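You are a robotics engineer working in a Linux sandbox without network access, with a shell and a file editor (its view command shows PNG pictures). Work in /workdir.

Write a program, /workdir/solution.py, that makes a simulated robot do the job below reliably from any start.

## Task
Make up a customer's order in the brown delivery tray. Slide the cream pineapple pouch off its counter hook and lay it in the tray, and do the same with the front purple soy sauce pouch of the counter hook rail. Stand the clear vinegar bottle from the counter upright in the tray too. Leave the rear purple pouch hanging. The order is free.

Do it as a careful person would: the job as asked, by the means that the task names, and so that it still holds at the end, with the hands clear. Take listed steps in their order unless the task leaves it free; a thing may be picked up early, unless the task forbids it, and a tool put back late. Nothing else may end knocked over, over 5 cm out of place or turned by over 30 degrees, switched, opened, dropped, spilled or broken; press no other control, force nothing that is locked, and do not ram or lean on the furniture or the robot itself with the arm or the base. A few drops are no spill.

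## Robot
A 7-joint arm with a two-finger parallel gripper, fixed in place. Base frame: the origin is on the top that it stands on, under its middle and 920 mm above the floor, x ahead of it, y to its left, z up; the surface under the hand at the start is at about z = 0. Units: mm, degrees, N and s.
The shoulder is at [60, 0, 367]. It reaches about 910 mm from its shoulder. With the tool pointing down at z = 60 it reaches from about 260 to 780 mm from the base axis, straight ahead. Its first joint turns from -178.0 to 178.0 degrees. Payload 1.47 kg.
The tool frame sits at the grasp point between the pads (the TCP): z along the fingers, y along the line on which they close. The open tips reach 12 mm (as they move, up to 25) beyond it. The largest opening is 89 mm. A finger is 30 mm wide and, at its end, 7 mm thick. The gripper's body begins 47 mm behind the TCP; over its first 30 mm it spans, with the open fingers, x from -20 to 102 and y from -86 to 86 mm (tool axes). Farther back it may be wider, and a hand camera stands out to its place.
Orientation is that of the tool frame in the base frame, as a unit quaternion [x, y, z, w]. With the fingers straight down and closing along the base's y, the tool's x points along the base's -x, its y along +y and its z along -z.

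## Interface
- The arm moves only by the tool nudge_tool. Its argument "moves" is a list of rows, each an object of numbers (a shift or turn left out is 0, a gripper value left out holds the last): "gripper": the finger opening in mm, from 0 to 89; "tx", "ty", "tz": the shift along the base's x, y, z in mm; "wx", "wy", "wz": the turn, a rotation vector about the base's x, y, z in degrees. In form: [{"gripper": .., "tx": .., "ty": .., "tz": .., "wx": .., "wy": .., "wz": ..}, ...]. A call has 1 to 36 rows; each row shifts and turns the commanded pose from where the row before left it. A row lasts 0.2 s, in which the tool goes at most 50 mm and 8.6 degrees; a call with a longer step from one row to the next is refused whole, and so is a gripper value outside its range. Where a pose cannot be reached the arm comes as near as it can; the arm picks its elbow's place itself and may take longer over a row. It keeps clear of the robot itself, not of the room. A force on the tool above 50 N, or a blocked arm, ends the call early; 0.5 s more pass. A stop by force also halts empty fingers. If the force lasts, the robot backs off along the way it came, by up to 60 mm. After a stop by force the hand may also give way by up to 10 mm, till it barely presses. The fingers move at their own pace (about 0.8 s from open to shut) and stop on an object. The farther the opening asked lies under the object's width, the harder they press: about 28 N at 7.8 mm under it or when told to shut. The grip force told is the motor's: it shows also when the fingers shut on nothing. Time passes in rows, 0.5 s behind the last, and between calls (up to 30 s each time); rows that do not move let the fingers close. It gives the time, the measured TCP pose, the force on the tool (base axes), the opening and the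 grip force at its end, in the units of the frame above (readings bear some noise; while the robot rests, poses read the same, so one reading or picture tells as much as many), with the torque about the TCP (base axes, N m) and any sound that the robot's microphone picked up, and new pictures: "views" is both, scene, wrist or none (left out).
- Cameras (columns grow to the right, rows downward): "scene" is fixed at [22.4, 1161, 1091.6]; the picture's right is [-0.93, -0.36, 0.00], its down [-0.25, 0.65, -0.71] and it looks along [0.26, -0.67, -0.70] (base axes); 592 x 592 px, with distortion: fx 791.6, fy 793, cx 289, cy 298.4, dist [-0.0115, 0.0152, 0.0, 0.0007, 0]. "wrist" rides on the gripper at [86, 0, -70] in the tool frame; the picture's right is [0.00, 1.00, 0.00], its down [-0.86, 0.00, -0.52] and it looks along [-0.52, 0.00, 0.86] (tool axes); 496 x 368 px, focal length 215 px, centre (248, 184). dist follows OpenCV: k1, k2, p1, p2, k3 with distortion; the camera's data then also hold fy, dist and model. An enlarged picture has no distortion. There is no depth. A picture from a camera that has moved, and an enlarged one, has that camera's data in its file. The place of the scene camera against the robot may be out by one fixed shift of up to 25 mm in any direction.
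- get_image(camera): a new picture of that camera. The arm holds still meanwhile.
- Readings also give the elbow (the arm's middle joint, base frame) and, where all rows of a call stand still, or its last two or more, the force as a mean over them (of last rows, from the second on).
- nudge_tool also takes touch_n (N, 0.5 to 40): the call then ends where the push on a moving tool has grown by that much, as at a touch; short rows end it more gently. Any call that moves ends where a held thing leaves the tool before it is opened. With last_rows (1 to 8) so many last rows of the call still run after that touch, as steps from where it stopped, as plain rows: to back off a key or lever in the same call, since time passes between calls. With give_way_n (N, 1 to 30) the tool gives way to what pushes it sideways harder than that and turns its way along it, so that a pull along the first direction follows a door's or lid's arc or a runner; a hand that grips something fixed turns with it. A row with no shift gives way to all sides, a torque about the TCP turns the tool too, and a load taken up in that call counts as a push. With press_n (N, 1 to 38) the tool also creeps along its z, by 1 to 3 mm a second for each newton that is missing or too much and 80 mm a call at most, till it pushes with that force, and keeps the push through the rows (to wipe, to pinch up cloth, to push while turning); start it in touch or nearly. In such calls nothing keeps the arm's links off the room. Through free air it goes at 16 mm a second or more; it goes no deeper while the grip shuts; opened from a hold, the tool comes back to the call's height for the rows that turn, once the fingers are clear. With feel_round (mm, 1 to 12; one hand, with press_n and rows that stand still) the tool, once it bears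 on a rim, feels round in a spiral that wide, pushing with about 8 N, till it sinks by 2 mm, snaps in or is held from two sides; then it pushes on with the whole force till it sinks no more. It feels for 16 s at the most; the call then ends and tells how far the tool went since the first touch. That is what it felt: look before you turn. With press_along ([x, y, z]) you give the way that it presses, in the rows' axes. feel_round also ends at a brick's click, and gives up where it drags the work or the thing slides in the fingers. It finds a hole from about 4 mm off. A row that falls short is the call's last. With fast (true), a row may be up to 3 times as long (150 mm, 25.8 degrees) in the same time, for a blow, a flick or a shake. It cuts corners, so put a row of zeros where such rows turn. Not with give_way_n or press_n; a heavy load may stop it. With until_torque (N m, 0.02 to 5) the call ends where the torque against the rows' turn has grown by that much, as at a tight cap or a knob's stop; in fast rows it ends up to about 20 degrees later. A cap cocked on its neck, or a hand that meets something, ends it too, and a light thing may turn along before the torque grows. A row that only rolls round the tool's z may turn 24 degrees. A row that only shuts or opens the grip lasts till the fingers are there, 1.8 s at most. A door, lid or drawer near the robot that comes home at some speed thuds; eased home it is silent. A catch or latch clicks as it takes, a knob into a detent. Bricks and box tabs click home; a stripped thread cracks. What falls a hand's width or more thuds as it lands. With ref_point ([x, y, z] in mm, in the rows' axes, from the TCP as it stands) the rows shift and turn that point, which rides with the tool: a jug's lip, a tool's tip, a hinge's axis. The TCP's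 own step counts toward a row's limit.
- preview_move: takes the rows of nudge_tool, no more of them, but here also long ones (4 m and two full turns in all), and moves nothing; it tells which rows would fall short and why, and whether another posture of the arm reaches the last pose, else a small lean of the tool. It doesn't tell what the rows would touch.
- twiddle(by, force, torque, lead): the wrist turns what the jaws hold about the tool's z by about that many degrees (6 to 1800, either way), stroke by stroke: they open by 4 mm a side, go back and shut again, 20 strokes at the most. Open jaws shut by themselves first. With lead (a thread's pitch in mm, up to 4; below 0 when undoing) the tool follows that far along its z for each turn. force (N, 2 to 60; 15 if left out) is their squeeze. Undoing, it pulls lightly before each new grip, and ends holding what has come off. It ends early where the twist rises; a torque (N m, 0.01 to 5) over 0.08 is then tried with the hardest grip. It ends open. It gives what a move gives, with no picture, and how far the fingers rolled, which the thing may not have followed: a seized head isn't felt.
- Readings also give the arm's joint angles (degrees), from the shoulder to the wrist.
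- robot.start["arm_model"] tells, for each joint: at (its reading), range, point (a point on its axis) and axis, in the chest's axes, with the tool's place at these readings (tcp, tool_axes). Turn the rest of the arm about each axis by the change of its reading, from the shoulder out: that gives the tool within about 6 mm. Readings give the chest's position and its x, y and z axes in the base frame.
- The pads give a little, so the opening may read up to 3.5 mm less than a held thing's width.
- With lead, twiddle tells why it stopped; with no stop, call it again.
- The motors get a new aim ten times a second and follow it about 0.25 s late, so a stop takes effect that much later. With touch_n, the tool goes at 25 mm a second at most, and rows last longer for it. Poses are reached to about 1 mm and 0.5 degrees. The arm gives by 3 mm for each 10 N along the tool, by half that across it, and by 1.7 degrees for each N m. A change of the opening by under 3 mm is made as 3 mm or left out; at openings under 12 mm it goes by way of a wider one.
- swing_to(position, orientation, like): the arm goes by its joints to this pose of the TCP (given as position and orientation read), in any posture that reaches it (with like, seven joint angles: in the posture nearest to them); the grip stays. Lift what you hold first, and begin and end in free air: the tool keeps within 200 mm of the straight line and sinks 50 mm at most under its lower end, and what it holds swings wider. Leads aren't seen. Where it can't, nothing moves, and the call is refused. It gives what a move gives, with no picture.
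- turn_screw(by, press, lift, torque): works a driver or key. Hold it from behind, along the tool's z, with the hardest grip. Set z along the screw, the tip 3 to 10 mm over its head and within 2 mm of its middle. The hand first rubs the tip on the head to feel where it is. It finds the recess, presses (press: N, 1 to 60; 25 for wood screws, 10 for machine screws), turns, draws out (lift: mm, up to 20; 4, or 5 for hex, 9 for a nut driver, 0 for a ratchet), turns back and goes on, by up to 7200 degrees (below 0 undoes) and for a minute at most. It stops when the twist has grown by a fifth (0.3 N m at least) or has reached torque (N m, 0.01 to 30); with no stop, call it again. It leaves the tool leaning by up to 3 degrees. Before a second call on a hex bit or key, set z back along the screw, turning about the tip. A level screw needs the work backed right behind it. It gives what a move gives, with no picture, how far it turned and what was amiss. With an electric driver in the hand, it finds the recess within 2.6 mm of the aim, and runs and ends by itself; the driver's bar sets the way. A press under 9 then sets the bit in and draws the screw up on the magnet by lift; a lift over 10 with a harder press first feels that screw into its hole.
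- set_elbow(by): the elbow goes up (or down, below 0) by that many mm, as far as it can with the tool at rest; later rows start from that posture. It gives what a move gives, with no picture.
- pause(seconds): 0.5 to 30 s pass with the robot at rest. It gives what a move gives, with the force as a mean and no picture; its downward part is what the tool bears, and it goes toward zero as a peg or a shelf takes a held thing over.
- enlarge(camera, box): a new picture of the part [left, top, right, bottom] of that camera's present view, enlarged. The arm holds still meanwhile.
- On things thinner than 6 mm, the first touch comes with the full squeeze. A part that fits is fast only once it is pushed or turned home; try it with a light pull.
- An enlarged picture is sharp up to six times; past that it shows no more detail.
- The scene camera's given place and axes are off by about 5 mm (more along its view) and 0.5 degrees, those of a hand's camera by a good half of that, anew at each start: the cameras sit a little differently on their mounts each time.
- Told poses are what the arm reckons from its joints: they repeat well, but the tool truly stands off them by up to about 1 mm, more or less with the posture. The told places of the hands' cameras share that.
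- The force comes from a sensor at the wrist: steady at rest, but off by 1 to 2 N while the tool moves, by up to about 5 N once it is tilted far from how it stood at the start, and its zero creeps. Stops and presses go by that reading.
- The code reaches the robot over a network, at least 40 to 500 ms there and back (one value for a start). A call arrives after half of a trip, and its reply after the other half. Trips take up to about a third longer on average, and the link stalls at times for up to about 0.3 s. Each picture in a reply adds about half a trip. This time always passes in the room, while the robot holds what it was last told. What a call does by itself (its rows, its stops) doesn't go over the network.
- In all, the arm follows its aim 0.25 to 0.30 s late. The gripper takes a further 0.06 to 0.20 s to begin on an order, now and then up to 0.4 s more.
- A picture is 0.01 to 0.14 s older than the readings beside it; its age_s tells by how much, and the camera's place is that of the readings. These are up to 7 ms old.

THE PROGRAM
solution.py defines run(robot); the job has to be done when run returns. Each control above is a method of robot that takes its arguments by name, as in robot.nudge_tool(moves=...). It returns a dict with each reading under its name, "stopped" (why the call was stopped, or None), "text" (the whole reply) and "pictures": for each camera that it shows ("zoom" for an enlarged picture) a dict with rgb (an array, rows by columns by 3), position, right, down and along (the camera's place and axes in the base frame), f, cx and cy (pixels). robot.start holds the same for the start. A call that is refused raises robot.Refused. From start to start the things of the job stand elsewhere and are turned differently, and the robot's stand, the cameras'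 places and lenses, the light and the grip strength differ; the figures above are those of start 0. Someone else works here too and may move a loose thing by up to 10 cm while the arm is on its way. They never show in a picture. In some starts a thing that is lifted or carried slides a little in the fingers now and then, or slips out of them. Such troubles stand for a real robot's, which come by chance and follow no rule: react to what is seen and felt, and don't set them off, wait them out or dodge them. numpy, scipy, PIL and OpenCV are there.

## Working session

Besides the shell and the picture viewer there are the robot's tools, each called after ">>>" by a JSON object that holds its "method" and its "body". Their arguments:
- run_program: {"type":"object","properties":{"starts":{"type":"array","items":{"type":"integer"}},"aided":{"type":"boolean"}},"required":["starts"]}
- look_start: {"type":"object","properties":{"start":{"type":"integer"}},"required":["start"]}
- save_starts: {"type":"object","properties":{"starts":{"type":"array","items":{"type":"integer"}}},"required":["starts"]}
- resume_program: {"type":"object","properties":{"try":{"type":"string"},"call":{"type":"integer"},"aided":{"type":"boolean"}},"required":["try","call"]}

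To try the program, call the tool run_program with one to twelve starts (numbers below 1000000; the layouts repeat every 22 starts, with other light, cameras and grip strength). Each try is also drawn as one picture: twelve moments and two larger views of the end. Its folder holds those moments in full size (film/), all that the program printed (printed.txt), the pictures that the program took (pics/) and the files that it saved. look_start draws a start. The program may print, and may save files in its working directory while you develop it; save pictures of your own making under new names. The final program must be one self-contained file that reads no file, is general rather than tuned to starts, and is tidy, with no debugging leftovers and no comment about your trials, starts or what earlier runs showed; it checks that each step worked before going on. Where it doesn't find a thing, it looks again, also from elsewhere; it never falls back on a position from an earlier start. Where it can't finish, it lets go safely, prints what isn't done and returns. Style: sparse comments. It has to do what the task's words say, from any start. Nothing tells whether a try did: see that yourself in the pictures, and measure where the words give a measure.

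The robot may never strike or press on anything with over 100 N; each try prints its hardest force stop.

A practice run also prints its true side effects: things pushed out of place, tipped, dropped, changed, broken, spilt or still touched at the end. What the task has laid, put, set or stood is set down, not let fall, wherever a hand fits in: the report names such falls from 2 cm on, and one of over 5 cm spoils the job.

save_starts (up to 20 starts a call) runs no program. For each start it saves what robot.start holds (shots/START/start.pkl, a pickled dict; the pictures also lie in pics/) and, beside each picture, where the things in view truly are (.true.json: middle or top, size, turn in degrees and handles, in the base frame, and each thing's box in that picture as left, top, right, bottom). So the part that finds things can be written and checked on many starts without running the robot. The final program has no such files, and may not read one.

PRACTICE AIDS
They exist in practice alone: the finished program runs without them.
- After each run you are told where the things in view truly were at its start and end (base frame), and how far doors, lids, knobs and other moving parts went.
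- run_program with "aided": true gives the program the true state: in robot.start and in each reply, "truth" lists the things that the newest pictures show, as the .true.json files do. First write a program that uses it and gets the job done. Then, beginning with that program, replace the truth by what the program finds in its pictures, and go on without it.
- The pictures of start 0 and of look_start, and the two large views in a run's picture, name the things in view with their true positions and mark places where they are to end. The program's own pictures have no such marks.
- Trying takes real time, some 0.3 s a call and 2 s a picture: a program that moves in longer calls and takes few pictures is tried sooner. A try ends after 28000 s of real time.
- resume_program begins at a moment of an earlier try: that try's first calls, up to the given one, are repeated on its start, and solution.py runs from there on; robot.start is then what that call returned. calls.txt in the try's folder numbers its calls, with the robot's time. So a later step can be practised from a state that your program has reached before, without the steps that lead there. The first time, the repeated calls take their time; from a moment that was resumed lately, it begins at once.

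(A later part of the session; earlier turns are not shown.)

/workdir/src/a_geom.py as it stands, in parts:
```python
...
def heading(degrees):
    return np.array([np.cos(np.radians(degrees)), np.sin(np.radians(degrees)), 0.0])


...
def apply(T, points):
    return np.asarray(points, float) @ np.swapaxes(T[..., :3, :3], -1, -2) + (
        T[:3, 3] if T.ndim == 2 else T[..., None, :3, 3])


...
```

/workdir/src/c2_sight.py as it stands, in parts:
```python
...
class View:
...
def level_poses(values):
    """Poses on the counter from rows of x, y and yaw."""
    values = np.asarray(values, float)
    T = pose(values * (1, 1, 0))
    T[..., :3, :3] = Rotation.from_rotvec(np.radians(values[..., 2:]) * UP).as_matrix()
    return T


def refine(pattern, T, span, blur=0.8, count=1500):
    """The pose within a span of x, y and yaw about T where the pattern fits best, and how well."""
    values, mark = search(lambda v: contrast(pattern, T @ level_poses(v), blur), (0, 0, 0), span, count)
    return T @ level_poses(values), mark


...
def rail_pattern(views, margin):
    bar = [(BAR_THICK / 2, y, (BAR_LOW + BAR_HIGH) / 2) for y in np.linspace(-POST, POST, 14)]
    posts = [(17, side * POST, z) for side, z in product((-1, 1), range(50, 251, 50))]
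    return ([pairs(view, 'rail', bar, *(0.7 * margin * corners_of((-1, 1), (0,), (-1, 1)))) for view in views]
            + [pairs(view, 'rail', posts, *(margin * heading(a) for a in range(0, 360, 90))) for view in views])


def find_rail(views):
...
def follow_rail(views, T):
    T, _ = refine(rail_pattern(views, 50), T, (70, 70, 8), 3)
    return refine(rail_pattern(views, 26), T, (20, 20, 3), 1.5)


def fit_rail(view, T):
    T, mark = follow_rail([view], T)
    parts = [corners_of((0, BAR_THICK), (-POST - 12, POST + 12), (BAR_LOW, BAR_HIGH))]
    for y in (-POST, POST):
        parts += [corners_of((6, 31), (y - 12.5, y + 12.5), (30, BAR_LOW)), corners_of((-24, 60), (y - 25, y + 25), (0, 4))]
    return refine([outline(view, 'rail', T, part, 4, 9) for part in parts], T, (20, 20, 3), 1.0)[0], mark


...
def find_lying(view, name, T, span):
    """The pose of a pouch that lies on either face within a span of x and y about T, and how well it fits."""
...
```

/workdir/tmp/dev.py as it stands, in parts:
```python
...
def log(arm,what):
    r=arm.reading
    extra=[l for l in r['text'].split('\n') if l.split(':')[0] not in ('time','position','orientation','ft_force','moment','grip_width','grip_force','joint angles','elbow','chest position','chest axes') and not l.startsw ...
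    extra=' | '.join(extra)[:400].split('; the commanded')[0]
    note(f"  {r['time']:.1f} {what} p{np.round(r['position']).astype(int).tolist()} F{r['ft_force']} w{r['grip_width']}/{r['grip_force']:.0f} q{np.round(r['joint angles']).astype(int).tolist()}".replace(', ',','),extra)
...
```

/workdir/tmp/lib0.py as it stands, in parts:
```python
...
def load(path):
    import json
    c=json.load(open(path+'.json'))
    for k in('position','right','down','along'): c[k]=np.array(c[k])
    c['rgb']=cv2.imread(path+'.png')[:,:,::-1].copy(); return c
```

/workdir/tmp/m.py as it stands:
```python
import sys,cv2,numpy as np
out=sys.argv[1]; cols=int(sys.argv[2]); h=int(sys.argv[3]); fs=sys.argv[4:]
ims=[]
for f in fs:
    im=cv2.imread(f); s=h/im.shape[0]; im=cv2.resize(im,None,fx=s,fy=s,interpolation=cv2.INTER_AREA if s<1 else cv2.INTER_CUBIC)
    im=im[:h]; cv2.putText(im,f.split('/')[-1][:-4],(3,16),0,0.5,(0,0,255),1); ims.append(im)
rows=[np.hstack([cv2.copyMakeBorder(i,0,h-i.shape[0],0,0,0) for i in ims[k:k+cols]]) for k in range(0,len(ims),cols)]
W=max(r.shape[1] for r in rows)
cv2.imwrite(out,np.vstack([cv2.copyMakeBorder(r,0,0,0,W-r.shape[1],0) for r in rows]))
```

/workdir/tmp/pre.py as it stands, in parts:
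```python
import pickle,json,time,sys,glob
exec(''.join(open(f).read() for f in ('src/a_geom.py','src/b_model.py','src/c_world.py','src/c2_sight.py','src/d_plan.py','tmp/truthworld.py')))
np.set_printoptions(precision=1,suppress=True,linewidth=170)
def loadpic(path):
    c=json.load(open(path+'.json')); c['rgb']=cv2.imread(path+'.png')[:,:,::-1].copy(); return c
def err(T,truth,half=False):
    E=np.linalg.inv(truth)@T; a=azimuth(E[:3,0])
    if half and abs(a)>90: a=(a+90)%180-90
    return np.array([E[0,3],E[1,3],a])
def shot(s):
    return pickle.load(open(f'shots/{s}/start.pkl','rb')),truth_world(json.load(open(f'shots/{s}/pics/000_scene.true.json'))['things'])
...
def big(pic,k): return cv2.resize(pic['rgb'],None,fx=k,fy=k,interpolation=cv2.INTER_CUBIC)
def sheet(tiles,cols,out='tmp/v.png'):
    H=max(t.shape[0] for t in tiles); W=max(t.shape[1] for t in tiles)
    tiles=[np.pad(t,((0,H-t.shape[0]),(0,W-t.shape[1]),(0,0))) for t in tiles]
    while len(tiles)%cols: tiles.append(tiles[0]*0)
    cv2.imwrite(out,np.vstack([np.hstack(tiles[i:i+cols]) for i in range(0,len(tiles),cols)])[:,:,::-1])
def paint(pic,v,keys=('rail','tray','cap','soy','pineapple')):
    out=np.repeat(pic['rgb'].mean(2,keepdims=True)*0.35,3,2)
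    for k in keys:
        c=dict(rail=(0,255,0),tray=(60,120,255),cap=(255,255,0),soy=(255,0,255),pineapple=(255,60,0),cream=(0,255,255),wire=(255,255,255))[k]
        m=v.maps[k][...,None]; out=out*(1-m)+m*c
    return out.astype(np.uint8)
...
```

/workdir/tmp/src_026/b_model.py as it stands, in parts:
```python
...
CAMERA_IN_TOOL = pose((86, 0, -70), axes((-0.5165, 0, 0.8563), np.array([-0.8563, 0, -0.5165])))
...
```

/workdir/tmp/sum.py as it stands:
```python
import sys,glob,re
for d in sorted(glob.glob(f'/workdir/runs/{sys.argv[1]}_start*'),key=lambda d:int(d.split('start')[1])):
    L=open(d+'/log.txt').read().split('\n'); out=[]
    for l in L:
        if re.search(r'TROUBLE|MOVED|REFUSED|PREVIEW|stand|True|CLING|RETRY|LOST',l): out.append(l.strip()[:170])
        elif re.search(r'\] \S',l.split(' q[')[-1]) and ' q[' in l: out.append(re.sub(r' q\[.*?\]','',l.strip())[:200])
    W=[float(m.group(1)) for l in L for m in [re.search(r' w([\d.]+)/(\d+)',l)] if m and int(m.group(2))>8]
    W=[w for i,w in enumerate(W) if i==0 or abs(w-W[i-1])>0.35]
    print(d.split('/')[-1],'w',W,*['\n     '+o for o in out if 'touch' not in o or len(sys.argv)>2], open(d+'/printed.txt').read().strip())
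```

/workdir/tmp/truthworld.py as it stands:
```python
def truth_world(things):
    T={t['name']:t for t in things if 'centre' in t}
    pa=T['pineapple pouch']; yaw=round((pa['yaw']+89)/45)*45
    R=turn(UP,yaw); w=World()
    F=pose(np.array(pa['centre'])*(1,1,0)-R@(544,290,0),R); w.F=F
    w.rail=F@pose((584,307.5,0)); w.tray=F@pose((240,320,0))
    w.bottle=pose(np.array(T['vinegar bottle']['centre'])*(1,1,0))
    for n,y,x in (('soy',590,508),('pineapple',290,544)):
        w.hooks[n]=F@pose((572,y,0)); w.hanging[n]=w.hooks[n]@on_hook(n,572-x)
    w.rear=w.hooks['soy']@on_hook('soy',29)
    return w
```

>>> {"method": "run_program", "body": {"starts": [100,101,102,103,104,105,106,107,108,109,110,111]}}

```text
start 100: the program ran to its end; ended at 187 s after 109 calls; force stops 0; side effects: none; picture: runs/029_start100/film.png
truly, at the start (base frame, mm): soy sauce pouch middle [508.0, 697.0, 194.0], turned -89.0 degrees; delivery tray top [240.0, 420.0, 4.0], turned 0.0 degrees; pineapple pouch middle [544.0, 390.0, 216.0], turned -89.0 degrees; vinegar bottle middle [494.0, 135.0, 94.0], turned -86.0 degrees; bottle cap middle [494.0, 135.0, 183.0], turned -86.0 degrees; third counter hook middle [486.0, 390.0, 294.0], turned -90.0 degrees; spare hook middle [237.0, 24.0, 9.0], turned 36.0 degrees; spare hook middle [246.0, -68.0, 9.0], turned 40.0 degrees
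truly, at the end (base frame, mm): soy sauce pouch middle [248.0, 501.0, 15.0]; delivery tray top [240.0, 420.0, 4.0], turned 0.0 degrees; pineapple pouch middle [221.0, 314.0, 11.0]; vinegar bottle middle [186.0, 588.0, 98.0], turned -87.0 degrees; bottle cap middle [186.0, 588.0, 187.0], turned -87.0 degrees; third counter hook middle [486.0, 390.0, 295.0], turned -90.0 degrees
The order is made up.

start 101: the program ran to its end; ended at 200 s after 110 calls; force stops 0; side effects: none; picture: runs/029_start101/film.png
truly, at the start (base frame, mm): soy sauce pouch middle [781.0, 64.0, 194.0], turned -134.0 degrees; delivery tray top [396.0, 57.0, 4.0], turned -45.0 degrees; pineapple pouch middle [590.0, -179.0, 216.0], turned -134.0 degrees; vinegar bottle middle [221.0, -407.0, 94.0], turned -12.0 degrees; third counter hook middle [549.0, -139.0, 294.0], turned -135.0 degrees; first counter hook middle [761.0, 74.0, 294.0], turned -135.0 degrees; delivery tray middle [396.0, 57.0, 20.0], turned -45.0 degrees; soy sauce pouch middle [806.0, 38.0, 192.0], turned -133.0 degrees
truly, at the end (base frame, mm): soy sauce pouch middle [529.0, 91.0, 13.0]; delivery tray top [396.0, 57.0, 4.0], turned -45.0 degrees; pineapple pouch middle [350.0, -22.0, 11.0]; vinegar bottle middle [479.0, 218.0, 98.0], turned 77.0 degrees; bottle cap middle [479.0, 218.0, 187.0], turned 77.0 degrees; third counter hook middle [549.0, -138.0, 295.0], turned -135.0 degrees
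truly, parts that move: shop scale tare button slides from 0 (shut) to 2 (open) mm: -0 at the start, -0 to -0 on the way, -0 at the end
The order is made up.

start 102: the program ran to its end; ended at 168 s after 114 calls; force stops 0; side effects: none; picture: runs/029_start102/film.png
truly, at the start (base frame, mm): soy sauce pouch middle [508.0, 697.0, 194.0], turned -89.0 degrees; delivery tray top [240.0, 420.0, 4.0], turned 0.0 degrees; pineapple pouch middle [544.0, 390.0, 216.0], turned -89.0 degrees; vinegar bottle middle [452.0, 128.0, 94.0], turned -116.0 degrees; third counter hook middle [486.0, 390.0, 294.0], turned -90.0 degrees; first counter hook middle [486.0, 690.0, 294.0], turned -90.0 degrees; bottle cap middle [452.0, 128.0, 183.0], turned -116.0 degrees; soy sauce pouch middle [543.0, 697.0, 192.0], turned -88.0 degrees; delivery tray middle [240.0, 420.0, 20.0], turned 0.0 degrees
truly, at the end (base frame, mm): soy sauce pouch middle [225.0, 489.0, 12.0]; delivery tray top [245.0, 422.0, 4.0], turned 1.0 degrees; pineapple pouch middle [533.0, 390.0, 217.0], turned -91.0 degrees; vinegar bottle middle [186.0, 584.0, 98.0], turned -115.0 degrees; bottle cap middle [186.0, 584.0, 187.0], turned -115.0 degrees; third counter hook middle [486.0, 390.0, 295.0], turned -90.0 degrees
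The pineapple pouch: the fingers missed it.
The pineapple pouch: it lies outside the tray.
The pineapple pouch: it lies outside the tray.
The pineapple pouch: it lies outside the tray.
Not done: the pineapple pouch isn't seen in the tray.

start 103: the program ran to its end; ended at 184 s after 111 calls; force stops 0; side effects: none; picture: runs/029_start103/film.png
truly, at the start (base frame, mm): soy sauce pouch middle [508.0, 697.0, 194.0], turned -89.0 degrees; delivery tray top [240.0, 420.0, 4.0], turned 0.0 degrees; pineapple pouch middle [544.0, 390.0, 216.0], turned -89.0 degrees; vinegar bottle middle [461.0, 46.0, 94.0], turned -179.0 degrees; bottle cap middle [461.0, 46.0, 183.0], turned -179.0 degrees; third counter hook middle [486.0, 390.0, 294.0], turned -90.0 degrees
truly, at the end (base frame, mm): soy sauce pouch middle [229.0, 504.0, 14.0]; delivery tray top [240.0, 420.0, 4.0], turned 0.0 degrees; pineapple pouch middle [249.0, 354.0, 11.0]; vinegar bottle middle [183.0, 589.0, 98.0], turned -180.0 degrees; bottle cap middle [183.0, 589.0, 187.0], turned -180.0 degrees; third counter hook middle [486.0, 390.0, 295.0], turned -90.0 degrees
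The order is made up.

start 104: the program ran to its end; ended at 217 s after 132 calls; force stops 0; side effects: none; picture: runs/029_start104/film.png
truly, at the start (base frame, mm): soy sauce pouch middle [508.0, 597.0, 194.0], turned -89.0 degrees; delivery tray top [240.0, 320.0, 4.0], turned 0.0 degrees; pineapple pouch middle [544.0, 290.0, 216.0], turned -89.0 degrees; vinegar bottle middle [465.0, 245.0, 94.0], turned -166.0 degrees; third counter hook middle [486.0, 290.0, 294.0], turned -90.0 degrees; bottle cap middle [465.0, 245.0, 183.0], turned -166.0 degrees; first counter hook middle [486.0, 590.0, 294.0], turned -90.0 degrees; soy sauce pouch middle [543.0, 597.0, 192.0], turned -88.0 degrees; delivery tray middle [240.0, 320.0, 20.0], turned 0.0 degrees
truly, at the end (base frame, mm): soy sauce pouch middle [292.0, 373.0, 13.0]; delivery tray top [240.0, 320.0, 4.0], turned 0.0 degrees; pineapple pouch middle [540.0, 290.0, 216.0], turned -86.0 degrees; vinegar bottle middle [189.0, 491.0, 98.0], turned -106.0 degrees; bottle cap middle [189.0, 491.0, 187.0], turned -106.0 degrees; third counter hook middle [486.0, 290.0, 295.0], turned -90.0 degrees
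The front soy sauce pouch: the fingers missed it.
The pineapple pouch: the fingers missed it.
The pineapple pouch: it lies outside the tray.
The pineapple pouch: it lies outside the tray.
The pineapple pouch: it lies outside the tray.
Not done: the pineapple pouch isn't seen in the tray.

start 105: the program ran to its end; ended at 184 s after 111 calls; force stops 0; side effects: none; picture: runs/029_start105/film.png
truly, at the start (base frame, mm): soy sauce pouch middle [508.0, 697.0, 194.0], turned -89.0 degrees; delivery tray top [240.0, 420.0, 4.0], turned 0.0 degrees; pineapple pouch middle [544.0, 390.0, 216.0], turned -89.0 degrees; vinegar bottle middle [600.0, 207.0, 94.0], turned 143.0 degrees; delivery tray middle [240.0, 420.0, 20.0], turned 0.0 degrees
truly, at the end (base frame, mm): soy sauce pouch middle [258.0, 447.0, 13.0]; delivery tray top [240.0, 420.0, 4.0], turned 0.0 degrees; pineapple pouch middle [229.0, 275.0, 11.0]; vinegar bottle middle [187.0, 590.0, 98.0], turned 141.0 degrees; bottle cap middle [187.0, 590.0, 187.0], turned 141.0 degrees; third counter hook middle [486.0, 390.0, 295.0], turned -90.0 degrees
The order is made up.

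start 106: the program ran to its end; ended at 189 s after 108 calls; force stops 0; side effects: none; picture: runs/029_start106/film.png
truly, at the start (base frame, mm): soy sauce pouch middle [508.0, 697.0, 194.0], turned -89.0 degrees; delivery tray top [240.0, 420.0, 4.0], turned 0.0 degrees; pineapple pouch middle [544.0, 390.0, 216.0], turned -89.0 degrees; vinegar bottle middle [530.0, 164.0, 94.0], turned -88.0 degrees; bottle cap middle [530.0, 164.0, 183.0], turned -88.0 degrees; third counter hook middle [486.0, 390.0, 294.0], turned -90.0 degrees
truly, at the end (base frame, mm): soy sauce pouch middle [229.0, 489.0, 14.0]; delivery tray top [240.0, 420.0, 4.0], turned 0.0 degrees; pineapple pouch middle [235.0, 323.0, 11.0]; vinegar bottle middle [185.0, 592.0, 98.0], turned -88.0 degrees; bottle cap middle [185.0, 592.0, 187.0], turned -88.0 degrees; third counter hook middle [486.0, 390.0, 295.0], turned -90.0 degrees
The order is made up.

start 107: the program ran to its end; ended at 194 s after 118 calls; force stops 0; side effects: none; picture: runs/029_start107/film.png
truly, at the start (base frame, mm): soy sauce pouch middle [508.0, 597.0, 194.0], turned -89.0 degrees; delivery tray top [240.0, 320.0, 4.0], turned 0.0 degrees; pineapple pouch middle [544.0, 290.0, 216.0], turned -89.0 degrees; vinegar bottle middle [628.0, 43.0, 94.0], turned -59.0 degrees; first counter hook middle [486.0, 590.0, 294.0], turned -90.0 degrees; delivery tray middle [240.0, 320.0, 20.0], turned 0.0 degrees; coconut milk pouch middle [225.0, 650.0, 9.0], turned -84.0 degrees; third counter hook middle [486.0, 290.0, 294.0], turned -90.0 degrees
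truly, at the end (base frame, mm): soy sauce pouch middle [304.0, 353.0, 13.0]; delivery tray top [240.0, 320.0, 4.0], turned 0.0 degrees; pineapple pouch middle [217.0, 210.0, 11.0]; vinegar bottle middle [188.0, 488.0, 98.0], turned -59.0 degrees; bottle cap middle [188.0, 488.0, 187.0], turned -59.0 degrees; third counter hook middle [486.0, 291.0, 295.0], turned -90.0 degrees
The front soy sauce pouch: it lies outside the tray.
The order is made up.

start 108: the program ran to its end; ended at 182 s after 112 calls; force stops 0; side effects: none; picture: runs/029_start108/film.png
truly, at the start (base frame, mm): soy sauce pouch middle [781.0, 64.0, 194.0], turned -134.0 degrees; delivery tray top [396.0, 57.0, 4.0], turned -45.0 degrees; pineapple pouch middle [590.0, -179.0, 216.0], turned -134.0 degrees; vinegar bottle middle [282.0, -407.0, 94.0], turned -175.0 degrees; third counter hook middle [549.0, -139.0, 294.0], turned -135.0 degrees; first counter hook middle [761.0, 74.0, 294.0], turned -135.0 degrees; delivery tray middle [396.0, 57.0, 20.0], turned -45.0 degrees
truly, at the end (base frame, mm): soy sauce pouch middle [443.0, 93.0, 13.0]; delivery tray top [396.0, 57.0, 4.0], turned -45.0 degrees; pineapple pouch middle [307.0, -21.0, 11.0]; vinegar bottle middle [481.0, 218.0, 98.0], turned -144.0 degrees; bottle cap middle [481.0, 218.0, 187.0], turned -144.0 degrees; third counter hook middle [548.0, -140.0, 295.0], turned -135.0 degrees
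The order is made up.

start 109: the program ran to its end; ended at 196 s after 115 calls; force stops 0; side effects: none; picture: runs/029_start109/film.png
truly, at the start (base frame, mm): soy sauce pouch middle [508.0, 697.0, 194.0], turned -89.0 degrees; delivery tray top [240.0, 420.0, 4.0], turned 0.0 degrees; pineapple pouch middle [544.0, 390.0, 216.0], turned -89.0 degrees; vinegar bottle middle [418.0, 163.0, 94.0], turned 43.0 degrees; bottle cap middle [418.0, 163.0, 183.0], turned 43.0 degrees; third counter hook middle [486.0, 390.0, 294.0], turned -90.0 degrees; delivery tray middle [240.0, 420.0, 20.0], turned 0.0 degrees; peanut bag middle [199.0, 100.0, 10.0], turned -92.0 degrees; spare hook middle [237.0, 24.0, 9.0], turned 36.0 degrees
truly, at the end (base frame, mm): soy sauce pouch middle [232.0, 448.0, 13.0]; delivery tray top [240.0, 420.0, 4.0], turned 0.0 degrees; pineapple pouch middle [224.0, 281.0, 11.0]; vinegar bottle middle [183.0, 589.0, 98.0], turned 43.0 degrees; bottle cap middle [183.0, 589.0, 187.0], turned 43.0 degrees; third counter hook middle [486.0, 391.0, 295.0], turned -90.0 degrees
The order is made up.

start 110: the program ran to its end; ended at 325 s after 222 calls; force stops 0; side effects: none; picture: runs/029_start110/film.png
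truly, at the start (base frame, mm): soy sauce pouch middle [508.0, 597.0, 194.0], turned -89.0 degrees; delivery tray top [240.0, 320.0, 4.0], turned 0.0 degrees; pineapple pouch middle [544.0, 290.0, 216.0], turned -89.0 degrees; vinegar bottle middle [575.0, 143.0, 94.0], turned 2.0 degrees
truly, at the end (base frame, mm): soy sauce pouch middle [508.0, 597.0, 194.0], turned -89.0 degrees; delivery tray top [240.0, 320.0, 4.0], turned 0.0 degrees; pineapple pouch middle [544.0, 290.0, 216.0], turned -89.0 degrees; vinegar bottle middle [575.0, 143.0, 94.0], turned 2.0 degrees
The vinegar bottle: there is no free way to it.
The vinegar bottle: there is no free way to it.
The vinegar bottle: there is no free way to it.
The vinegar bottle: there is no free way to it.
The front soy sauce pouch: there is no free way to it.
The front soy sauce pouch: there is no free way to it.
The front soy sauce pouch: there is no free way to it.
The front soy sauce pouch: there is no free way to it.
Not done: the vinegar bottle isn't seen in the tray; the front soy sauce pouch isn't seen in the tray; the pineapple pouch isn't seen in the tray.

start 111: the program ran to its end; ended at 261 s after 131 calls; force stops 0; side effects: none; picture: runs/029_start111/film.png
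truly, at the start (base frame, mm): soy sauce pouch middle [508.0, 597.0, 194.0], turned -89.0 degrees; delivery tray top [240.0, 320.0, 4.0], turned 0.0 degrees; pineapple pouch middle [544.0, 290.0, 216.0], turned -89.0 degrees; vinegar bottle middle [531.0, 59.0, 94.0], turned 50.0 degrees; third counter hook middle [486.0, 290.0, 294.0], turned -90.0 degrees; first counter hook middle [486.0, 590.0, 294.0], turned -90.0 degrees; soy sauce pouch middle [543.0, 597.0, 192.0], turned -88.0 degrees; delivery tray middle [240.0, 320.0, 20.0], turned 0.0 degrees; bottle cap middle [531.0, 59.0, 183.0], turned 50.0 degrees
truly, at the end (base frame, mm): soy sauce pouch middle [299.0, 395.0, 13.0]; delivery tray top [240.0, 320.0, 4.0], turned 0.0 degrees; pineapple pouch middle [217.0, 189.0, 11.0]; vinegar bottle middle [179.0, 489.0, 98.0], turned 52.0 degrees; bottle cap middle [179.0, 489.0, 187.0], turned 52.0 degrees; third counter hook middle [486.0, 290.0, 295.0], turned -90.0 degrees
The front soy sauce pouch: the fingers missed it.
The order is made up.
```

```bash
cd /workdir && python3 tmp/sum.py 029 | cut -c1-220 | grep -v "^The\|^Not"; for s in 102 104 111; do echo == $s; grep -B9 -A1 "missed" runs/029_start$s/log.txt | grep -v "swing\|view" | cut -c1-420 | sed 's/np.float64//g; s/array//g'; done; echo; grep -h "^lying" runs/029_start*/log.txt | awk '{printf "%s %s | ",$2,$3}'
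```

```text
029_start100 w [30.7, 9.9, 2.0, 4.3, 1.7] 
     42.4 move p[185,590,196] F[0.0,0.0,-1.2] w30.7/28 stopped in row 17: the force on the tool changed by as much as was asked The order is made up.
029_start101 w [30.8, 1.6] 
     49.1 move p[479,218,196] F[-0.2,0.2,-2.9] w30.8/21 stopped in row 16: the force on the tool changed by as much as was asked The order is made up.
029_start102 w [30.4, 9.9, 1.6] 
     38.2 move p[180,583,196] F[0.2,0.3,-2.4] w30.4/22 stopped in row 16: the force on the tool changed by as much as was asked 
     TROUBLE pineapple the fingers missed it 
     TROUBLE pineapple it lies outside the tray 
     TROUBLE pineapple it lies outside the tray 
     TROUBLE pineapple it lies outside the tray The pineapple pouch: the fingers missed it.
029_start103 w [30.7, 10.4, 2.1, 1.6, 4.4, 1.6] 
     43.7 move p[184,588,196] F[0.2,-0.6,-2.1] w30.7/28 stopped in row 18: the force on the tool changed by as much as was asked The order is made up.
029_start104 w [30.8] 
     37.6 move p[193,489,195] F[0.1,0.0,-3.0] w30.8/21 stopped in row 16: the force on the tool changed by as much as was asked 
     TROUBLE soy the fingers missed it 
     TROUBLE pineapple the fingers missed it 
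     TROUBLE pineapple it lies outside the tray 
     TROUBLE pineapple it lies outside the tray 
     TROUBLE pineapple it lies outside the tray The front soy sauce pouch: the fingers missed it.
029_start105 w [30.4, 9.9, 1.6] 
     43.3 move p[180,591,192] F[0.3,0.2,-2.7] w30.4/27 stopped in row 16: the force on the tool changed by as much as was asked The order is made up.
029_start106 w [30.8, 10.1, 4.5, 1.8] 
     41.0 move p[181,594,195] F[0.0,-0.2,-3.1] w30.8/28 stopped in row 16: the force on the tool changed by as much as was asked The order is made up.
029_start107 w [30.8, 5.1, 1.6] 
     46.1 move p[181,489,191] F[1.5,-1.4,-5.2] w30.8/28 stopped in row 16: the force on the tool changed by as much as was asked 
     TROUBLE soy it lies outside the tray The front soy sauce pouch: it lies outside the tray.
029_start108 w [30.8, 5.6, 1.6, 4.8, 1.6] 
     35.8 move p[482,218,196] F[0.1,0.0,-2.6] w30.8/28 stopped in row 16: the force on the tool changed by as much as was asked 
     CLING The order is made up.
029_start109 w [30.8, 10.0, 1.9, 4.8, 1.6] 
     42.6 move p[181,590,196] F[-0.1,-0.4,-1.9] w30.8/24 stopped in row 16: the force on the tool changed by as much as was asked The order is made up.
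029_start110 w [] 
     TROUBLE bottle there is no free way to it 
     TROUBLE bottle there is no free way to it 
     TROUBLE bottle there is no free way to it 
     TROUBLE bottle there is no free way to it 
     TROUBLE soy there is no free way to it 
     TROUBLE soy there is no free way to it 
     TROUBLE soy there is no free way to it 
     TROUBLE soy there is no free way to it The vinegar bottle: there is no free way to it.
029_start111 w [30.8, 1.5] 
     44.4 move p[177,493,194] F[-0.4,0.4,-2.5] w30.8/20 stopped in row 15: the force on the tool changed by as much as was asked 
     TROUBLE soy the fingers missed it The front soy sauce pouch: the fingers missed it.
== 102
  world rail [576.  409.6] 1.1 tray [241.6 423.9] 1.4 bottle [181.6 584. ] {'soy': (([568.7, 690. ]), (0.4)), 'pineapple': (([572.6, 389.6]), (0.3))} {'pineapple': ([537.9, 389.4, 216.7])}
  126.8 move p[531,422,280] F[0.2,-0.1,0.1] w24.0/0 q[49,34,0,80,-23,67,146] 
  134.0 grip 3.0 p[531,423,281] F[0.5,0.1,0.3] w5.1/3 q[49,34,0,80,-22,67,145] 
  135.2 grip 24.0 p[531,423,281] F[0.6,-0.2,0.2] w24.0/0 q[49,34,0,80,-22,67,145] 
  138.6 move p[512,438,347] F[0.5,0.1,-0.4] w24.0/0 q[52,32,0,72,-22,77,144] 
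TROUBLE pineapple the fingers missed it
== 104
  world rail [582.3 308.6] 0.1 tray [243.9 318.9] -0.3 bottle [190.2 490.7] {'soy': (([581.2, 588.7]), (0.2)), 'pineapple': (([574. , 289.8]), (-0.1))} {'soy': ([512.6, 595.6, 194.7]), 'pineapple': ([546.5, 289.9, 216.3])}
  65.4 move p[506,629,272] F[0.1,0.0,0.1] w23.7/0 q[54,47,2,67,-4,40,-30] 
  72.6 grip 3.0 p[506,628,273] F[0.2,0.2,1.7] w4.8/4 q[54,47,2,68,-4,40,-30] 
  74.2 grip 24.0 p[506,628,272] F[0.1,-0.1,0.2] w23.9/0 q[54,47,2,68,-4,40,-30] 
  77.7 move p[487,604,335] F[0.1,0.1,0.0] w23.9/0 q[54,36,2,75,-4,43,-30] 
TROUBLE soy the fingers missed it
--
  world rail [582.3 308.6] 0.1 tray [244.4 319.1] -0.7 bottle [190.2 490.7] {'soy': (([572.5, 588.5]), (0.1)), 'pineapple': (([576.3, 288.3]), (-0.2))} {'pineapple': ([544.1, 288.4, 216.6])}
  173.6 move p[533,316,282] F[0.3,-0.1,0.5] w23.9/0 q[46,19,-2,104,-37,58,150] 
  180.8 grip 3.0 p[533,316,282] F[1.0,-0.5,2.4] w4.8/3 q[46,19,-2,104,-37,58,150] 
  182.4 grip 24.0 p[533,316,281] F[0.3,0.0,0.2] w23.9/0 q[47,19,-2,105,-37,58,151] 
  185.9 move p[504,339,340] F[0.3,-0.1,0.1] w23.9/0 q[49,15,0,101,-35,67,149] 
TROUBLE pineapple the fingers missed it
== 111
  world rail [575.8 307.3] 0.4 tray [235.3 318.6] -0.2 bottle [179.3 488.9] {'soy': (([568.5, 589.6]), (0.4)), 'pineapple': (([568. , 289.6]), (0.4))} {'soy': ([508. , 596.2, 194.3]), 'pineapple': ([537.6, 289.3, 216.5])}
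  76.2 move p[501,630,271] F[-0.8,-0.1,0.6] w24.0/0 q[55,46,1,68,-4,40,-30] 
  83.9 grip 3.0 p[501,629,272] F[0.5,-0.4,1.9] w4.8/3 q[54,46,1,69,-3,39,-30] 
  85.8 grip 24.0 p[500,630,271] F[-0.5,0.3,0.4] w24.0/0 q[55,46,1,69,-4,39,-30] 
  89.5 move p[481,606,334] F[-0.3,0.1,0.0] w24.0/0 q[55,36,1,76,-4,42,-29] 
TROUBLE soy the fingers missed it

soy 0.64 | soy 0.65 | pineapple 0.89 | soy 0.72 | soy 0.72 | pineapple 0.9 | soy 0.76 | soy 0.77 | pineapple 0.4 | soy 0.76 | pineapple 0.41 | soy 0.76 | pineapple 0.41 | soy 0.78 | pineapple 0.4 | soy 0.72 | soy 0.72 | pineapple 0.89 | soy 0.13 | soy 0.61 | soy 0.61 | pineapple 0.3 | soy 0.61 | pineapple 0.31 | soy 0.61 | pineapple 0.29 | soy 0.61 | pineapple 0.29 | soy 0.74 | soy 0.74 | pineapple 0.84 | soy 0.81 | soy 0.8 | pineapple 0.48 | soy 0.79 | soy 0.79 | pineapple 0.83 | soy 0.79 | pineapple 0.83 | soy 0.62 | soy 0.61 | pineapple 0.87 | soy 0.81 | soy 0.8 | pineapple 0.88 | soy 0.06 | soy 0.08 | soy 0.07 | soy 0.09 | soy 0.03 | soy 0.76 | soy 0.74 | pineapple 0.72 | 
```

```bash
cd /workdir && head -30 runs/029_start110/log.txt | cut -c1-400| sed 's/np.float64//g; s/array//g'; grep -h "^lying" runs/029_start{102,104,107}/log.txt
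```

```text
coarse 0.39 0.78
  3.0 swing dq 0.3 p[163,96,567] F[0.0,-0.2,-0.1] w88.7/0 q[73,-59,-5,118,-11,116,-129] 
  4.2 grip 89.0 p[163,97,567] F[-0.1,-0.1,-0.1] w88.7/0 q[73,-58,-5,118,-11,116,-129] 
   view 0
fine 0.12 0.7 [-1.9  3.  -1.5]
  7.0 swing dq 0.3 p[157,174,566] F[-0.2,-0.2,-0.3] w88.7/0 q[72,-42,0,111,-9,115,-124] 
  8.2 grip 89.0 p[157,173,566] F[-0.1,-0.1,-0.2] w88.7/0 q[72,-42,0,111,-9,114,-124] 
   view 1
fine 0.21 0.73 [-1.9  3.  -1.5]
  world rail [561.1 306. ] 3.8 tray [240.3 319.7] -0.2 bottle [574.3 143.3] {'soy': (([532., 593.]), (1.8))} {'soy': ([514.9, 599.5, 192.2])}
UNSEEN {'pineapple'}
  12.1 swing dq 0.5 p[197,206,566] F[-0.2,-0.1,-0.1] w88.7/0 q[56,-44,0,116,1,99,-128] 
  13.3 grip 89.0 p[197,206,566] F[-0.1,0.0,-0.1] w88.7/0 q[56,-45,0,116,1,99,-128] 
   view 2
fine 0.33 0.73 [-1.9  3.  -1.5]
  world rail [561.1 306. ] 3.8 tray [240.5 318.9] -0.1 bottle [574.3 143.3] {'soy': (([532., 593.]), (1.8))} {'soy': ([514.9, 599.5, 192.2])}
UNSEEN {'pineapple'}
  17.1 swing dq 0.7 p[178,281,568] F[-0.2,-0.3,0.1] w88.7/0 q[72,-29,1,104,-6,102,-113] 
  18.3 grip 89.0 p[178,281,568] F[0.1,-0.1,0.1] w88.7/0 q[72,-29,1,105,-6,102,-113] 
   view 3
fine 0.32 0.74 [-1.9  3.  -1.5]
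  world rail [561.1 306. ] 3.8 tray [240.8 318.4] -0.1 bottle [574.3 143.3] {'soy': (([532., 593.]), (1.8))} {'soy': ([514.9, 599.5, 192.2])}
UNSEEN {'pineapple'}
  22.1 grip 60.0 p[178,281,568] F[0.0,-0.3,0.0] w60.0/0 q[72,-29,1,105,-6,102,-113] 
  23.8 swing dq 0.2 p[374,242,480] F[0.2,0.1,0.0] w60.0/0 q[63,-28,-15,121,-18,74,-128] 
  25.6 swing dq 0.4 p[481,137,379] F[-0.1,-0.3,0.0] w60.0/0 q[54,-27,-30,138,-31,45,-141] 
   view 4
  world rail [561.1 306. ] 3.8 tray [240.8 318.4] -0.1 bottle [577.7 141.8] {'soy': (([532., 593.]), (1.8))} {'soy': ([514.9, 599.5, 192.2])}
TROUBLE bottle there is no free way to it
  29.9 swing dq 2.1 p[374,243,480] F[0.5,-0.2,-0.2] w60.0/0 q[61,-28,-14,122,-18,73,-128] 
lying soy 0.76 [228.  483.6  13. ] [ -8.4 -13.4  -4. ]
lying soy 0.77 [227.6 483.7  13. ] [-0.3  0.1 -0. ]
lying pineapple 0.4 [577.3 374.7  11. ] None
lying soy 0.76 [227.6 483.6  13. ] [-0.1 -0.1  0. ]
lying pineapple 0.41 [577.3 374.8  11. ] [-0.   0.1  0. ]
lying soy 0.76 [227.6 483.7  13. ] [0.1 0.1 0. ]
lying pineapple 0.41 [577.2 375.   11. ] [-0.1  0.2  0. ]
lying soy 0.78 [227.8 483.7  13. ] [ 0.1 -0.  -0. ]
lying pineapple 0.4 [577.1 375.4  11. ] [-0.   0.3  0. ]
lying soy 0.13 [595.3 627.6  13. ] None
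lying soy 0.61 [297.2 365.2  13. ] [22.9 16.6 -4. ]
lying soy 0.61 [297.5 365.6  13. ] [0.3 0.4 0. ]
lying pineapple 0.3 [596.1 306.3  11. ] None
lying soy 0.61 [297.5 365.6  13. ] [-0. -0.  0.]
lying pineapple 0.31 [596.2 305.5  11. ] [ 0.1 -0.9  0. ]
lying soy 0.61 [297.5 365.6  13. ] [ 0. -0.  0.]
lying pineapple 0.29 [595.7 307.2  11. ] [-0.5  1.8  0. ]
lying soy 0.61 [297.4 365.7  13. ] [-0.   0.1  0. ]
lying pineapple 0.29 [596.  308.6  11. ] [0.3 1.3 0. ]
lying soy 0.79 [310.  352.1  13. ] [38.4 19.  -4. ]
lying soy 0.79 [309.7 352.2  13. ] [-0.2  0.1  0. ]
lying pineapple 0.83 [220.5 207.7  11. ] [-21.   24.3  -4. ]
lying soy 0.79 [309.5 352.2  13. ] [-0.3  0.  -0. ]
lying pineapple 0.83 [220.6 207.9  11. ] [0.1 0.3 0. ]
```

```bash
cd /workdir && grep -h "^fine" runs/029_start*/log.txt runs/02[56]_start*/log.txt | awk '{printf "%s ",$2}'; cat > tmp/dbg.py <<'EOF'
exec(open('tmp/pre.py').read())
tiles=[]
K=pickle.load(open('runs/029_start110/views.pkl','rb'))
for k in (0,2):
    pic,cam,gain=K[k]; v=View(pic,gain); v.camera=cam; print(gain*100)
    tiles+=[big(pic,1.6),cv2.resize(paint(pic,v),None,fx=1.6,fy=1.6)]
sheet(tiles,2)
for d in sorted(glob.glob('runs/029_start*')):
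    L=open(d+'/log.txt').read().split('\n'); o=[]
    for i,l in enumerate(L):
        if l.startswith('flat'):
            az=float(l.split(']')[1].split()[0]); 
            for m in L[i:]:
                if m.startswith('lying') and ((len(o)==0 and 'soy' in m) or (len(o)==1 and 'pine' in m)):
                    e=np.array(m.split('[')[2].split(']')[0].split(),float); o.append(f"{m.split()[1]} az{az:.0f} along {e@heading(az):.0f} across {e@heading(az+90):.0f}"); break
    print(d[-3:],*o)
EOF
python3 tmp/dbg.py
```

```text
0.33 0.35 0.41 0.42 0.36 0.36 0.4 0.41 0.38 0.35 0.42 0.41 0.41 0.41 0.42 0.43 0.37 0.45 0.45 0.35 0.34 0.34 0.39 0.4 0.4 0.4 0.4 0.34 0.35 0.4 0.42 0.41 0.36 0.43 0.44 0.32 0.37 0.32 0.37 0.41 0.41 0.28 0.3 0.35 0.38 0.4 0.37 0.43 0.44 0.12 0.21 0.33 0.32 0.31 0.29 0.34 0.33 0.32 0.3 0.34 0.32 0.32 0.3 0.34 0.33 0.31 0.29 0.35 0.32 0.32 0.29 0.35 0.32 0.32 0.3 0.34 0.32 0.32 0.29 0.34 0.32 0.32 0.3 0.34 0.31 0.33 0.34 0.34 0.38 0.41 0.33 0.33 0.37 0.26 0.36 0.19 0.16 0.18 0.21 0.37 0.34 0.31 0.31 0.22 0.37 0.32 0.26 0.35 0.39 [100.  100.3 102.3]
[100.  100.3 102.3]
100 soy az15 along 18 across -12 pineapple az45 along -27 across 2
101 soy az-135 along -32 across 29 pineapple az75 along -27 across -17
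102 soy az15 along -12 across -11
103 soy az15 along -7 across -3 pineapple az-135 along -18 across 2
104 soy az-90 along -17 across 23
105 soy az180 along -21 across 3 pineapple az-0 along -10 across 5
106 soy az15 along -11 across -5 pineapple az45 along -1 across 7
107 soy az-90 along -19 across 38 pineapple az-15 along -27 across 18
108 soy az-165 along -5 across -2 pineapple az-45 along -8 across 18
109 soy az46 along -18 across -9 pineapple az16 along -17 across -1
110
111 soy az-90 along -18 across 17 pineapple az15 along -23 across -6
```

View /workdir/tmp/v.png

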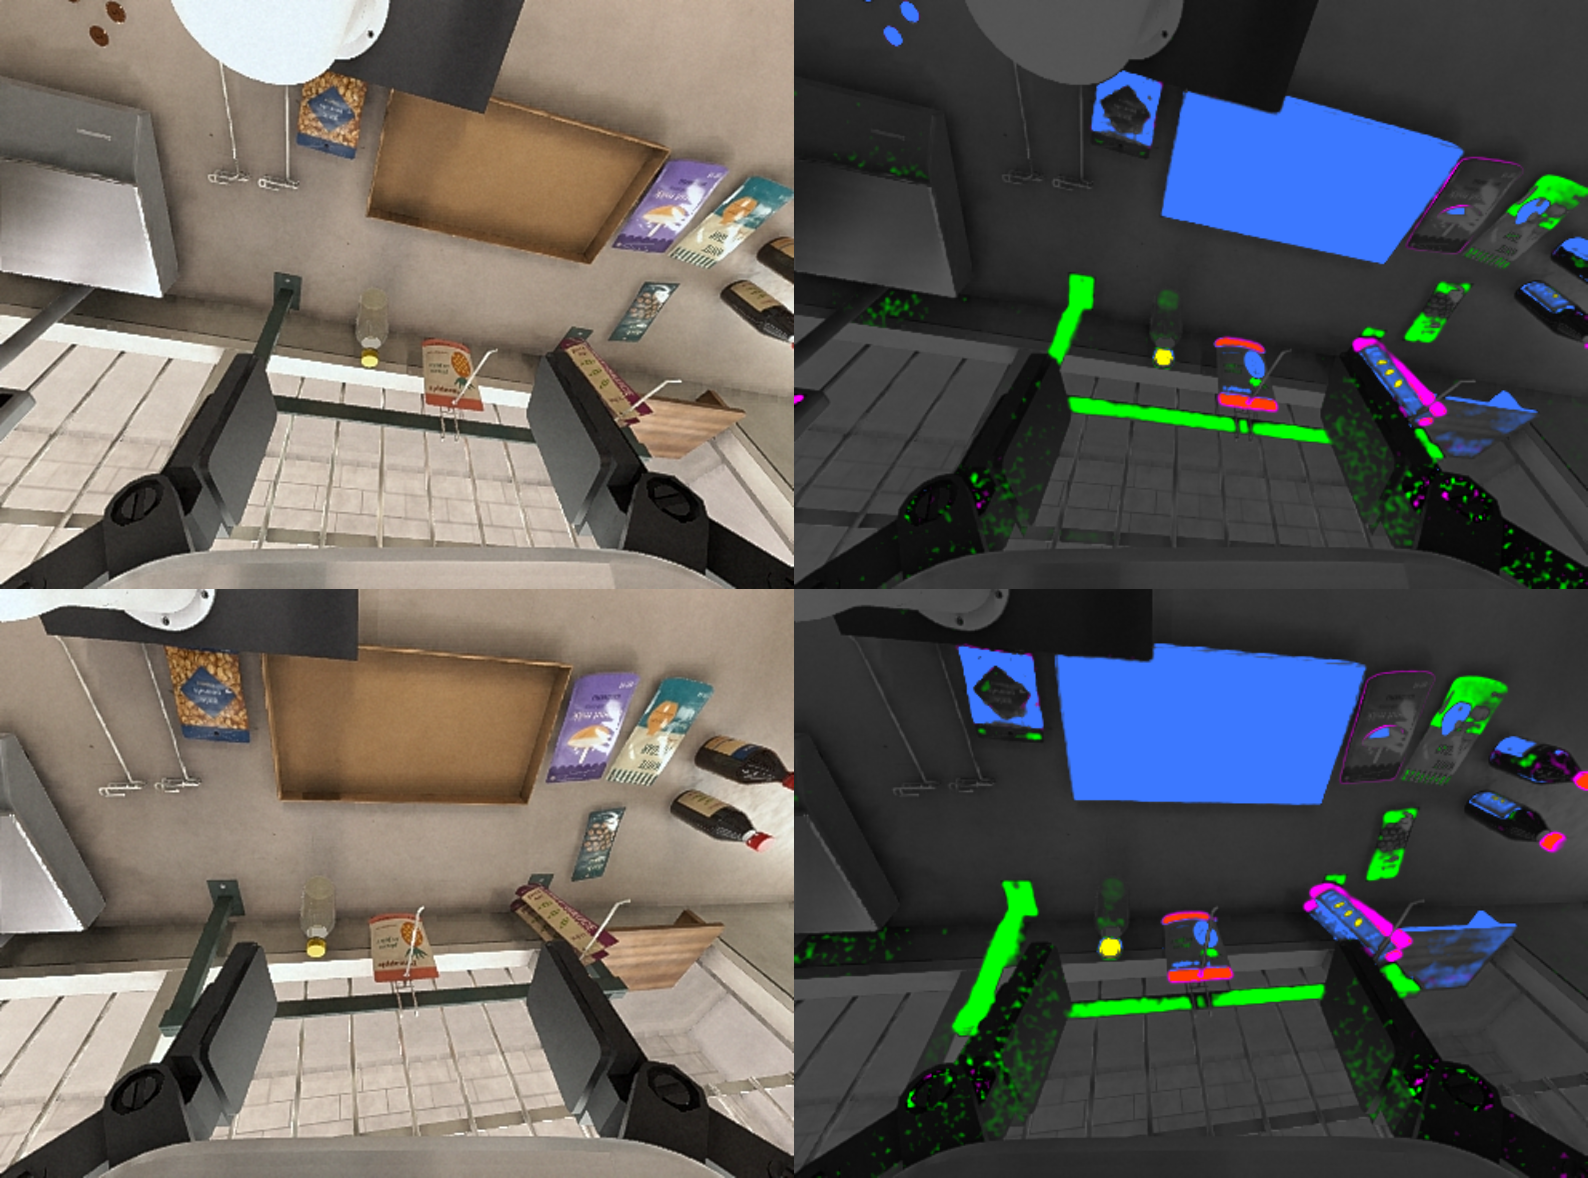

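```bash
cd /workdir && ls shots | wc -l && python3 - <<'EOF'
p='src/c2_sight.py'; s=open(p).read()
s=s.replace("""def fit_rail(view, T):
    T, mark = follow_rail([view], T)
""","""def fit_rail(view, T):
    T, mark = follow_rail([view], refine(rail_pattern([view], 70), T, (250, 350, 30), 5, 30000)[0])
""")
open(p,'w').write(s)
EOF
cat > tmp/dbg.py <<'EOF'
exec(open('tmp/pre.py').read())
rng=np.random.default_rng(1)
for d in sorted(glob.glob('runs/029_start*')+glob.glob('runs/025_start*')):
    s=int(d.split('start')[1]); w=shot(s%22)[1]
    K=pickle.load(open(d+'/views.pkl','rb'))
    pic,cam,gain=K[0]; v=View(pic,gain); v.camera=cam
    sc=loadpic(sorted(glob.glob(d+'/pics/*_scene.png'))[0][:-4]); c,cm=find_rail([View(sc)])
    o=[f'coarse {err(c,w.rail)} {cm:.2f}']
    for T in (c,w.rail@level_poses(rng.uniform(-1,1,3)*(150,250,20))):
        t=time.time(); R,m=fit_rail(v,T); o.append(f'{err(R,w.rail)} {m:.2f}')
    print(s,*o,f'{time.time()-t:.1f}s')
EOF
python3 tmp/dbg.py
```

```text
40
40 coarse [-2.  12.6 -0. ] 0.50 [-1.4 -5.  -0.1] 0.31 [-1.4 -5.  -0.1] 0.31 0.6s
42 coarse [ 21.2 -45.4  -0.5] 0.50 [-5.5  3.7  0.1] 0.34 [-5.5  3.7  0.1] 0.34 0.6s
43 coarse [ 4.3 -0.7  0.3] 0.53 [-4.4  4.3 -0.2] 0.36 [-4.4  4.3 -0.2] 0.36 0.6s
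44 coarse [-21.4 -42.3  -0.3] 0.53 [-2.   1.9 -0.1] 0.27 [-2.1  1.9 -0.1] 0.27 0.6s
45 coarse [ 26.6 -20.5  -1.4] 0.53 [-6.2  2.7  0.2] 0.35 [-6.2  2.6  0.2] 0.35 0.6s
47 coarse [  33.2 -223.8   -6.7] 0.42 [-1.2 -3.2  0.7] 0.36 [-1.2 -3.2  0.7] 0.36 0.6s
48 coarse [46.6 16.2  0.9] 0.40 [-5.7  4.6  0. ] 0.37 [-5.7  4.5  0. ] 0.37 0.6s
49 coarse [14.4 24.4  1.1] 0.38 [-1.4  1.2 -0. ] 0.34 [-1.4  1.2 -0. ] 0.34 0.6s
50 coarse [18.3  6.6 -1.5] 0.46 [-7.7  7.8  0.1] 0.31 [-7.7  7.8  0.1] 0.31 0.6s
51 coarse [ 57.5 -58.1  -0.1] 0.37 [-9.9  5.3  0.2] 0.32 [-9.9  5.3  0.2] 0.32 0.7s
52 coarse [  4.5 -43.9   0.1] 0.47 [-0.5 -0.1 -0.1] 0.21 [-0.4 -0.1 -0.1] 0.21 0.6s
53 coarse [  1.4 -22.1  -0.6] 0.50 [0.4 0.5 0.4] 0.35 [0.4 0.5 0.4] 0.35 0.6s
100 coarse [17.3 12.6 -0.4] 0.45 [-7.4  3.4  0.6] 0.33 [-7.4  3.4  0.6] 0.33 0.6s
101 coarse [149.6  27.6  23. ] 0.17 [-1.8 10.8 -1.2] 0.24 [-5.1  4.8  0. ] 0.24 0.6s
102 coarse [31.4  0.9 -4.2] 0.42 [-9.5  3.3  1.1] 0.38 [-9.5  3.3  1. ] 0.38 0.6s
103 coarse [32.1 19.6 -1.3] 0.47 [-4.1 -2.9  0.4] 0.42 [-4.1 -2.9  0.4] 0.42 0.6s
104 coarse [-5.9 -0.  -0. ] 0.34 [ 0.1 -1.6  0.1] 0.33 [ 0.1 -1.6  0.1] 0.33 0.6s
105 coarse [ 42.2 -31.6  -1.8] 0.53 [-8.   0.2  0.3] 0.34 [-7.9  0.2  0.3] 0.34 0.6s
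106 coarse [ 16.  -43.1  -0.1] 0.51 [-5.   2.2  0.7] 0.40 [-5.1  2.1  0.7] 0.40 0.6s
107 coarse [-0.7 37.5  0.1] 0.37 [-4.4  1.4  0.3] 0.33 [-4.4  1.4  0.3] 0.33 0.6s
108 coarse [  5.2 -15.   -0.3] 0.43 [-4.6  2.9 -0.3] 0.28 [-4.6  2.9 -0.3] 0.28 0.6s
109 coarse [20.7 14.8 -4.4] 0.40 [-8.2  1.6  0.5] 0.38 [-8.2  1.7  0.5] 0.38 0.6s
110 coarse [ -49.7 -117.4   14.1] 0.39 [-8.5  2.3  0.4] 0.32 [-8.4  2.3  0.4] 0.32 0.6s
111 coarse [-10.8 -31.   -0.2] 0.53 [-7.8  2.6  0.5] 0.34 [-7.8  2.6  0.4] 0.34 0.6s
```

```bash
cd /workdir && cat > tmp/dbg.py <<'EOF'
exec(open('tmp/pre.py').read())
for d in sorted(glob.glob('runs/029_start*')):
    try: K=pickle.load(open(d+'/views.pkl','rb')); F=pickle.load(open(d+'/flats.pkl','rb'))
    except Exception: continue
    pic,cam,gain=K[-1]; v=View(pic,gain); v.camera=cam; o=[]
    for k,name,flat,tray in F:
        T,m=find_lying(v,name,tray,(150,260)); E=np.linalg.inv(flat)@T
        tool=K[k][1]@np.linalg.inv(CAMERA_IN_TOOL); pads=apply(np.linalg.inv(flat),apply(tool,(0,0,80)))
        a=np.degrees(np.arctan2(E[1,2],E[2,2])); a=(a+90)%180-90
        o.append(f'{name[:3]} face{-flat[2,0]:.0f} y{E[1,3]:.0f} z{E[2,3]:.0f} a{a:.0f} pads y{pads[1]:.0f} dir y{(flat[:3,1]@tool[:3,2]):.2f} |')
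    print(d[-3:],*o)
EOF
python3 tmp/dbg.py; python3 tmp/m.py tmp/v.png 4 380 $(ls runs/029_start107/pics/*zoom.png | head -2) $(ls runs/029_start101/pics/*zoom.png | head -2)
```

```text
100 soy face1 y-12 z18 a4 pads y-25 dir y0.88 | pin face1 y2 z-27 a2 pads y29 dir y-0.36 |
101 soy face1 y29 z-33 a-7 pads y11 dir y0.53 | pin face-1 y17 z-27 a-18 pads y31 dir y-0.00 |
102 soy face1 y-11 z-12 a18 pads y-20 dir y0.88 |
103 soy face1 y-7 z-8 a3 pads y-17 dir y0.88 | pin face-1 y-2 z-18 a1 pads y25 dir y-0.36 |
104 soy face1 y23 z-17 a-12 pads y10 dir y0.63 |
105 soy face-1 y-3 z-20 a7 pads y-24 dir y0.88 | pin face1 y5 z-10 a-6 pads y28 dir y-0.00 |
106 soy face1 y-5 z-11 a15 pads y-19 dir y0.88 | pin face1 y7 z-1 a-3 pads y25 dir y-0.36 |
107 soy face1 y38 z-19 a-13 pads y12 dir y0.63 | pin face1 y18 z-27 a-11 pads y30 dir y0.00 |
108 soy face1 y-2 z-6 a-13 pads y7 dir y0.53 | soy face1 y-2 z-6 a-13 pads y7 dir y0.52 | pin face1 y18 z-8 a-3 pads y28 dir y-0.36 |
109 soy face1 y-9 z-17 a11 pads y-17 dir y0.88 | pin face1 y-1 z-17 a1 pads y24 dir y-0.36 |
111 soy face1 y18 z-18 a-14 pads y7 dir y0.63 | pin face1 y-6 z-23 a9 pads y25 dir y-0.36 |
```

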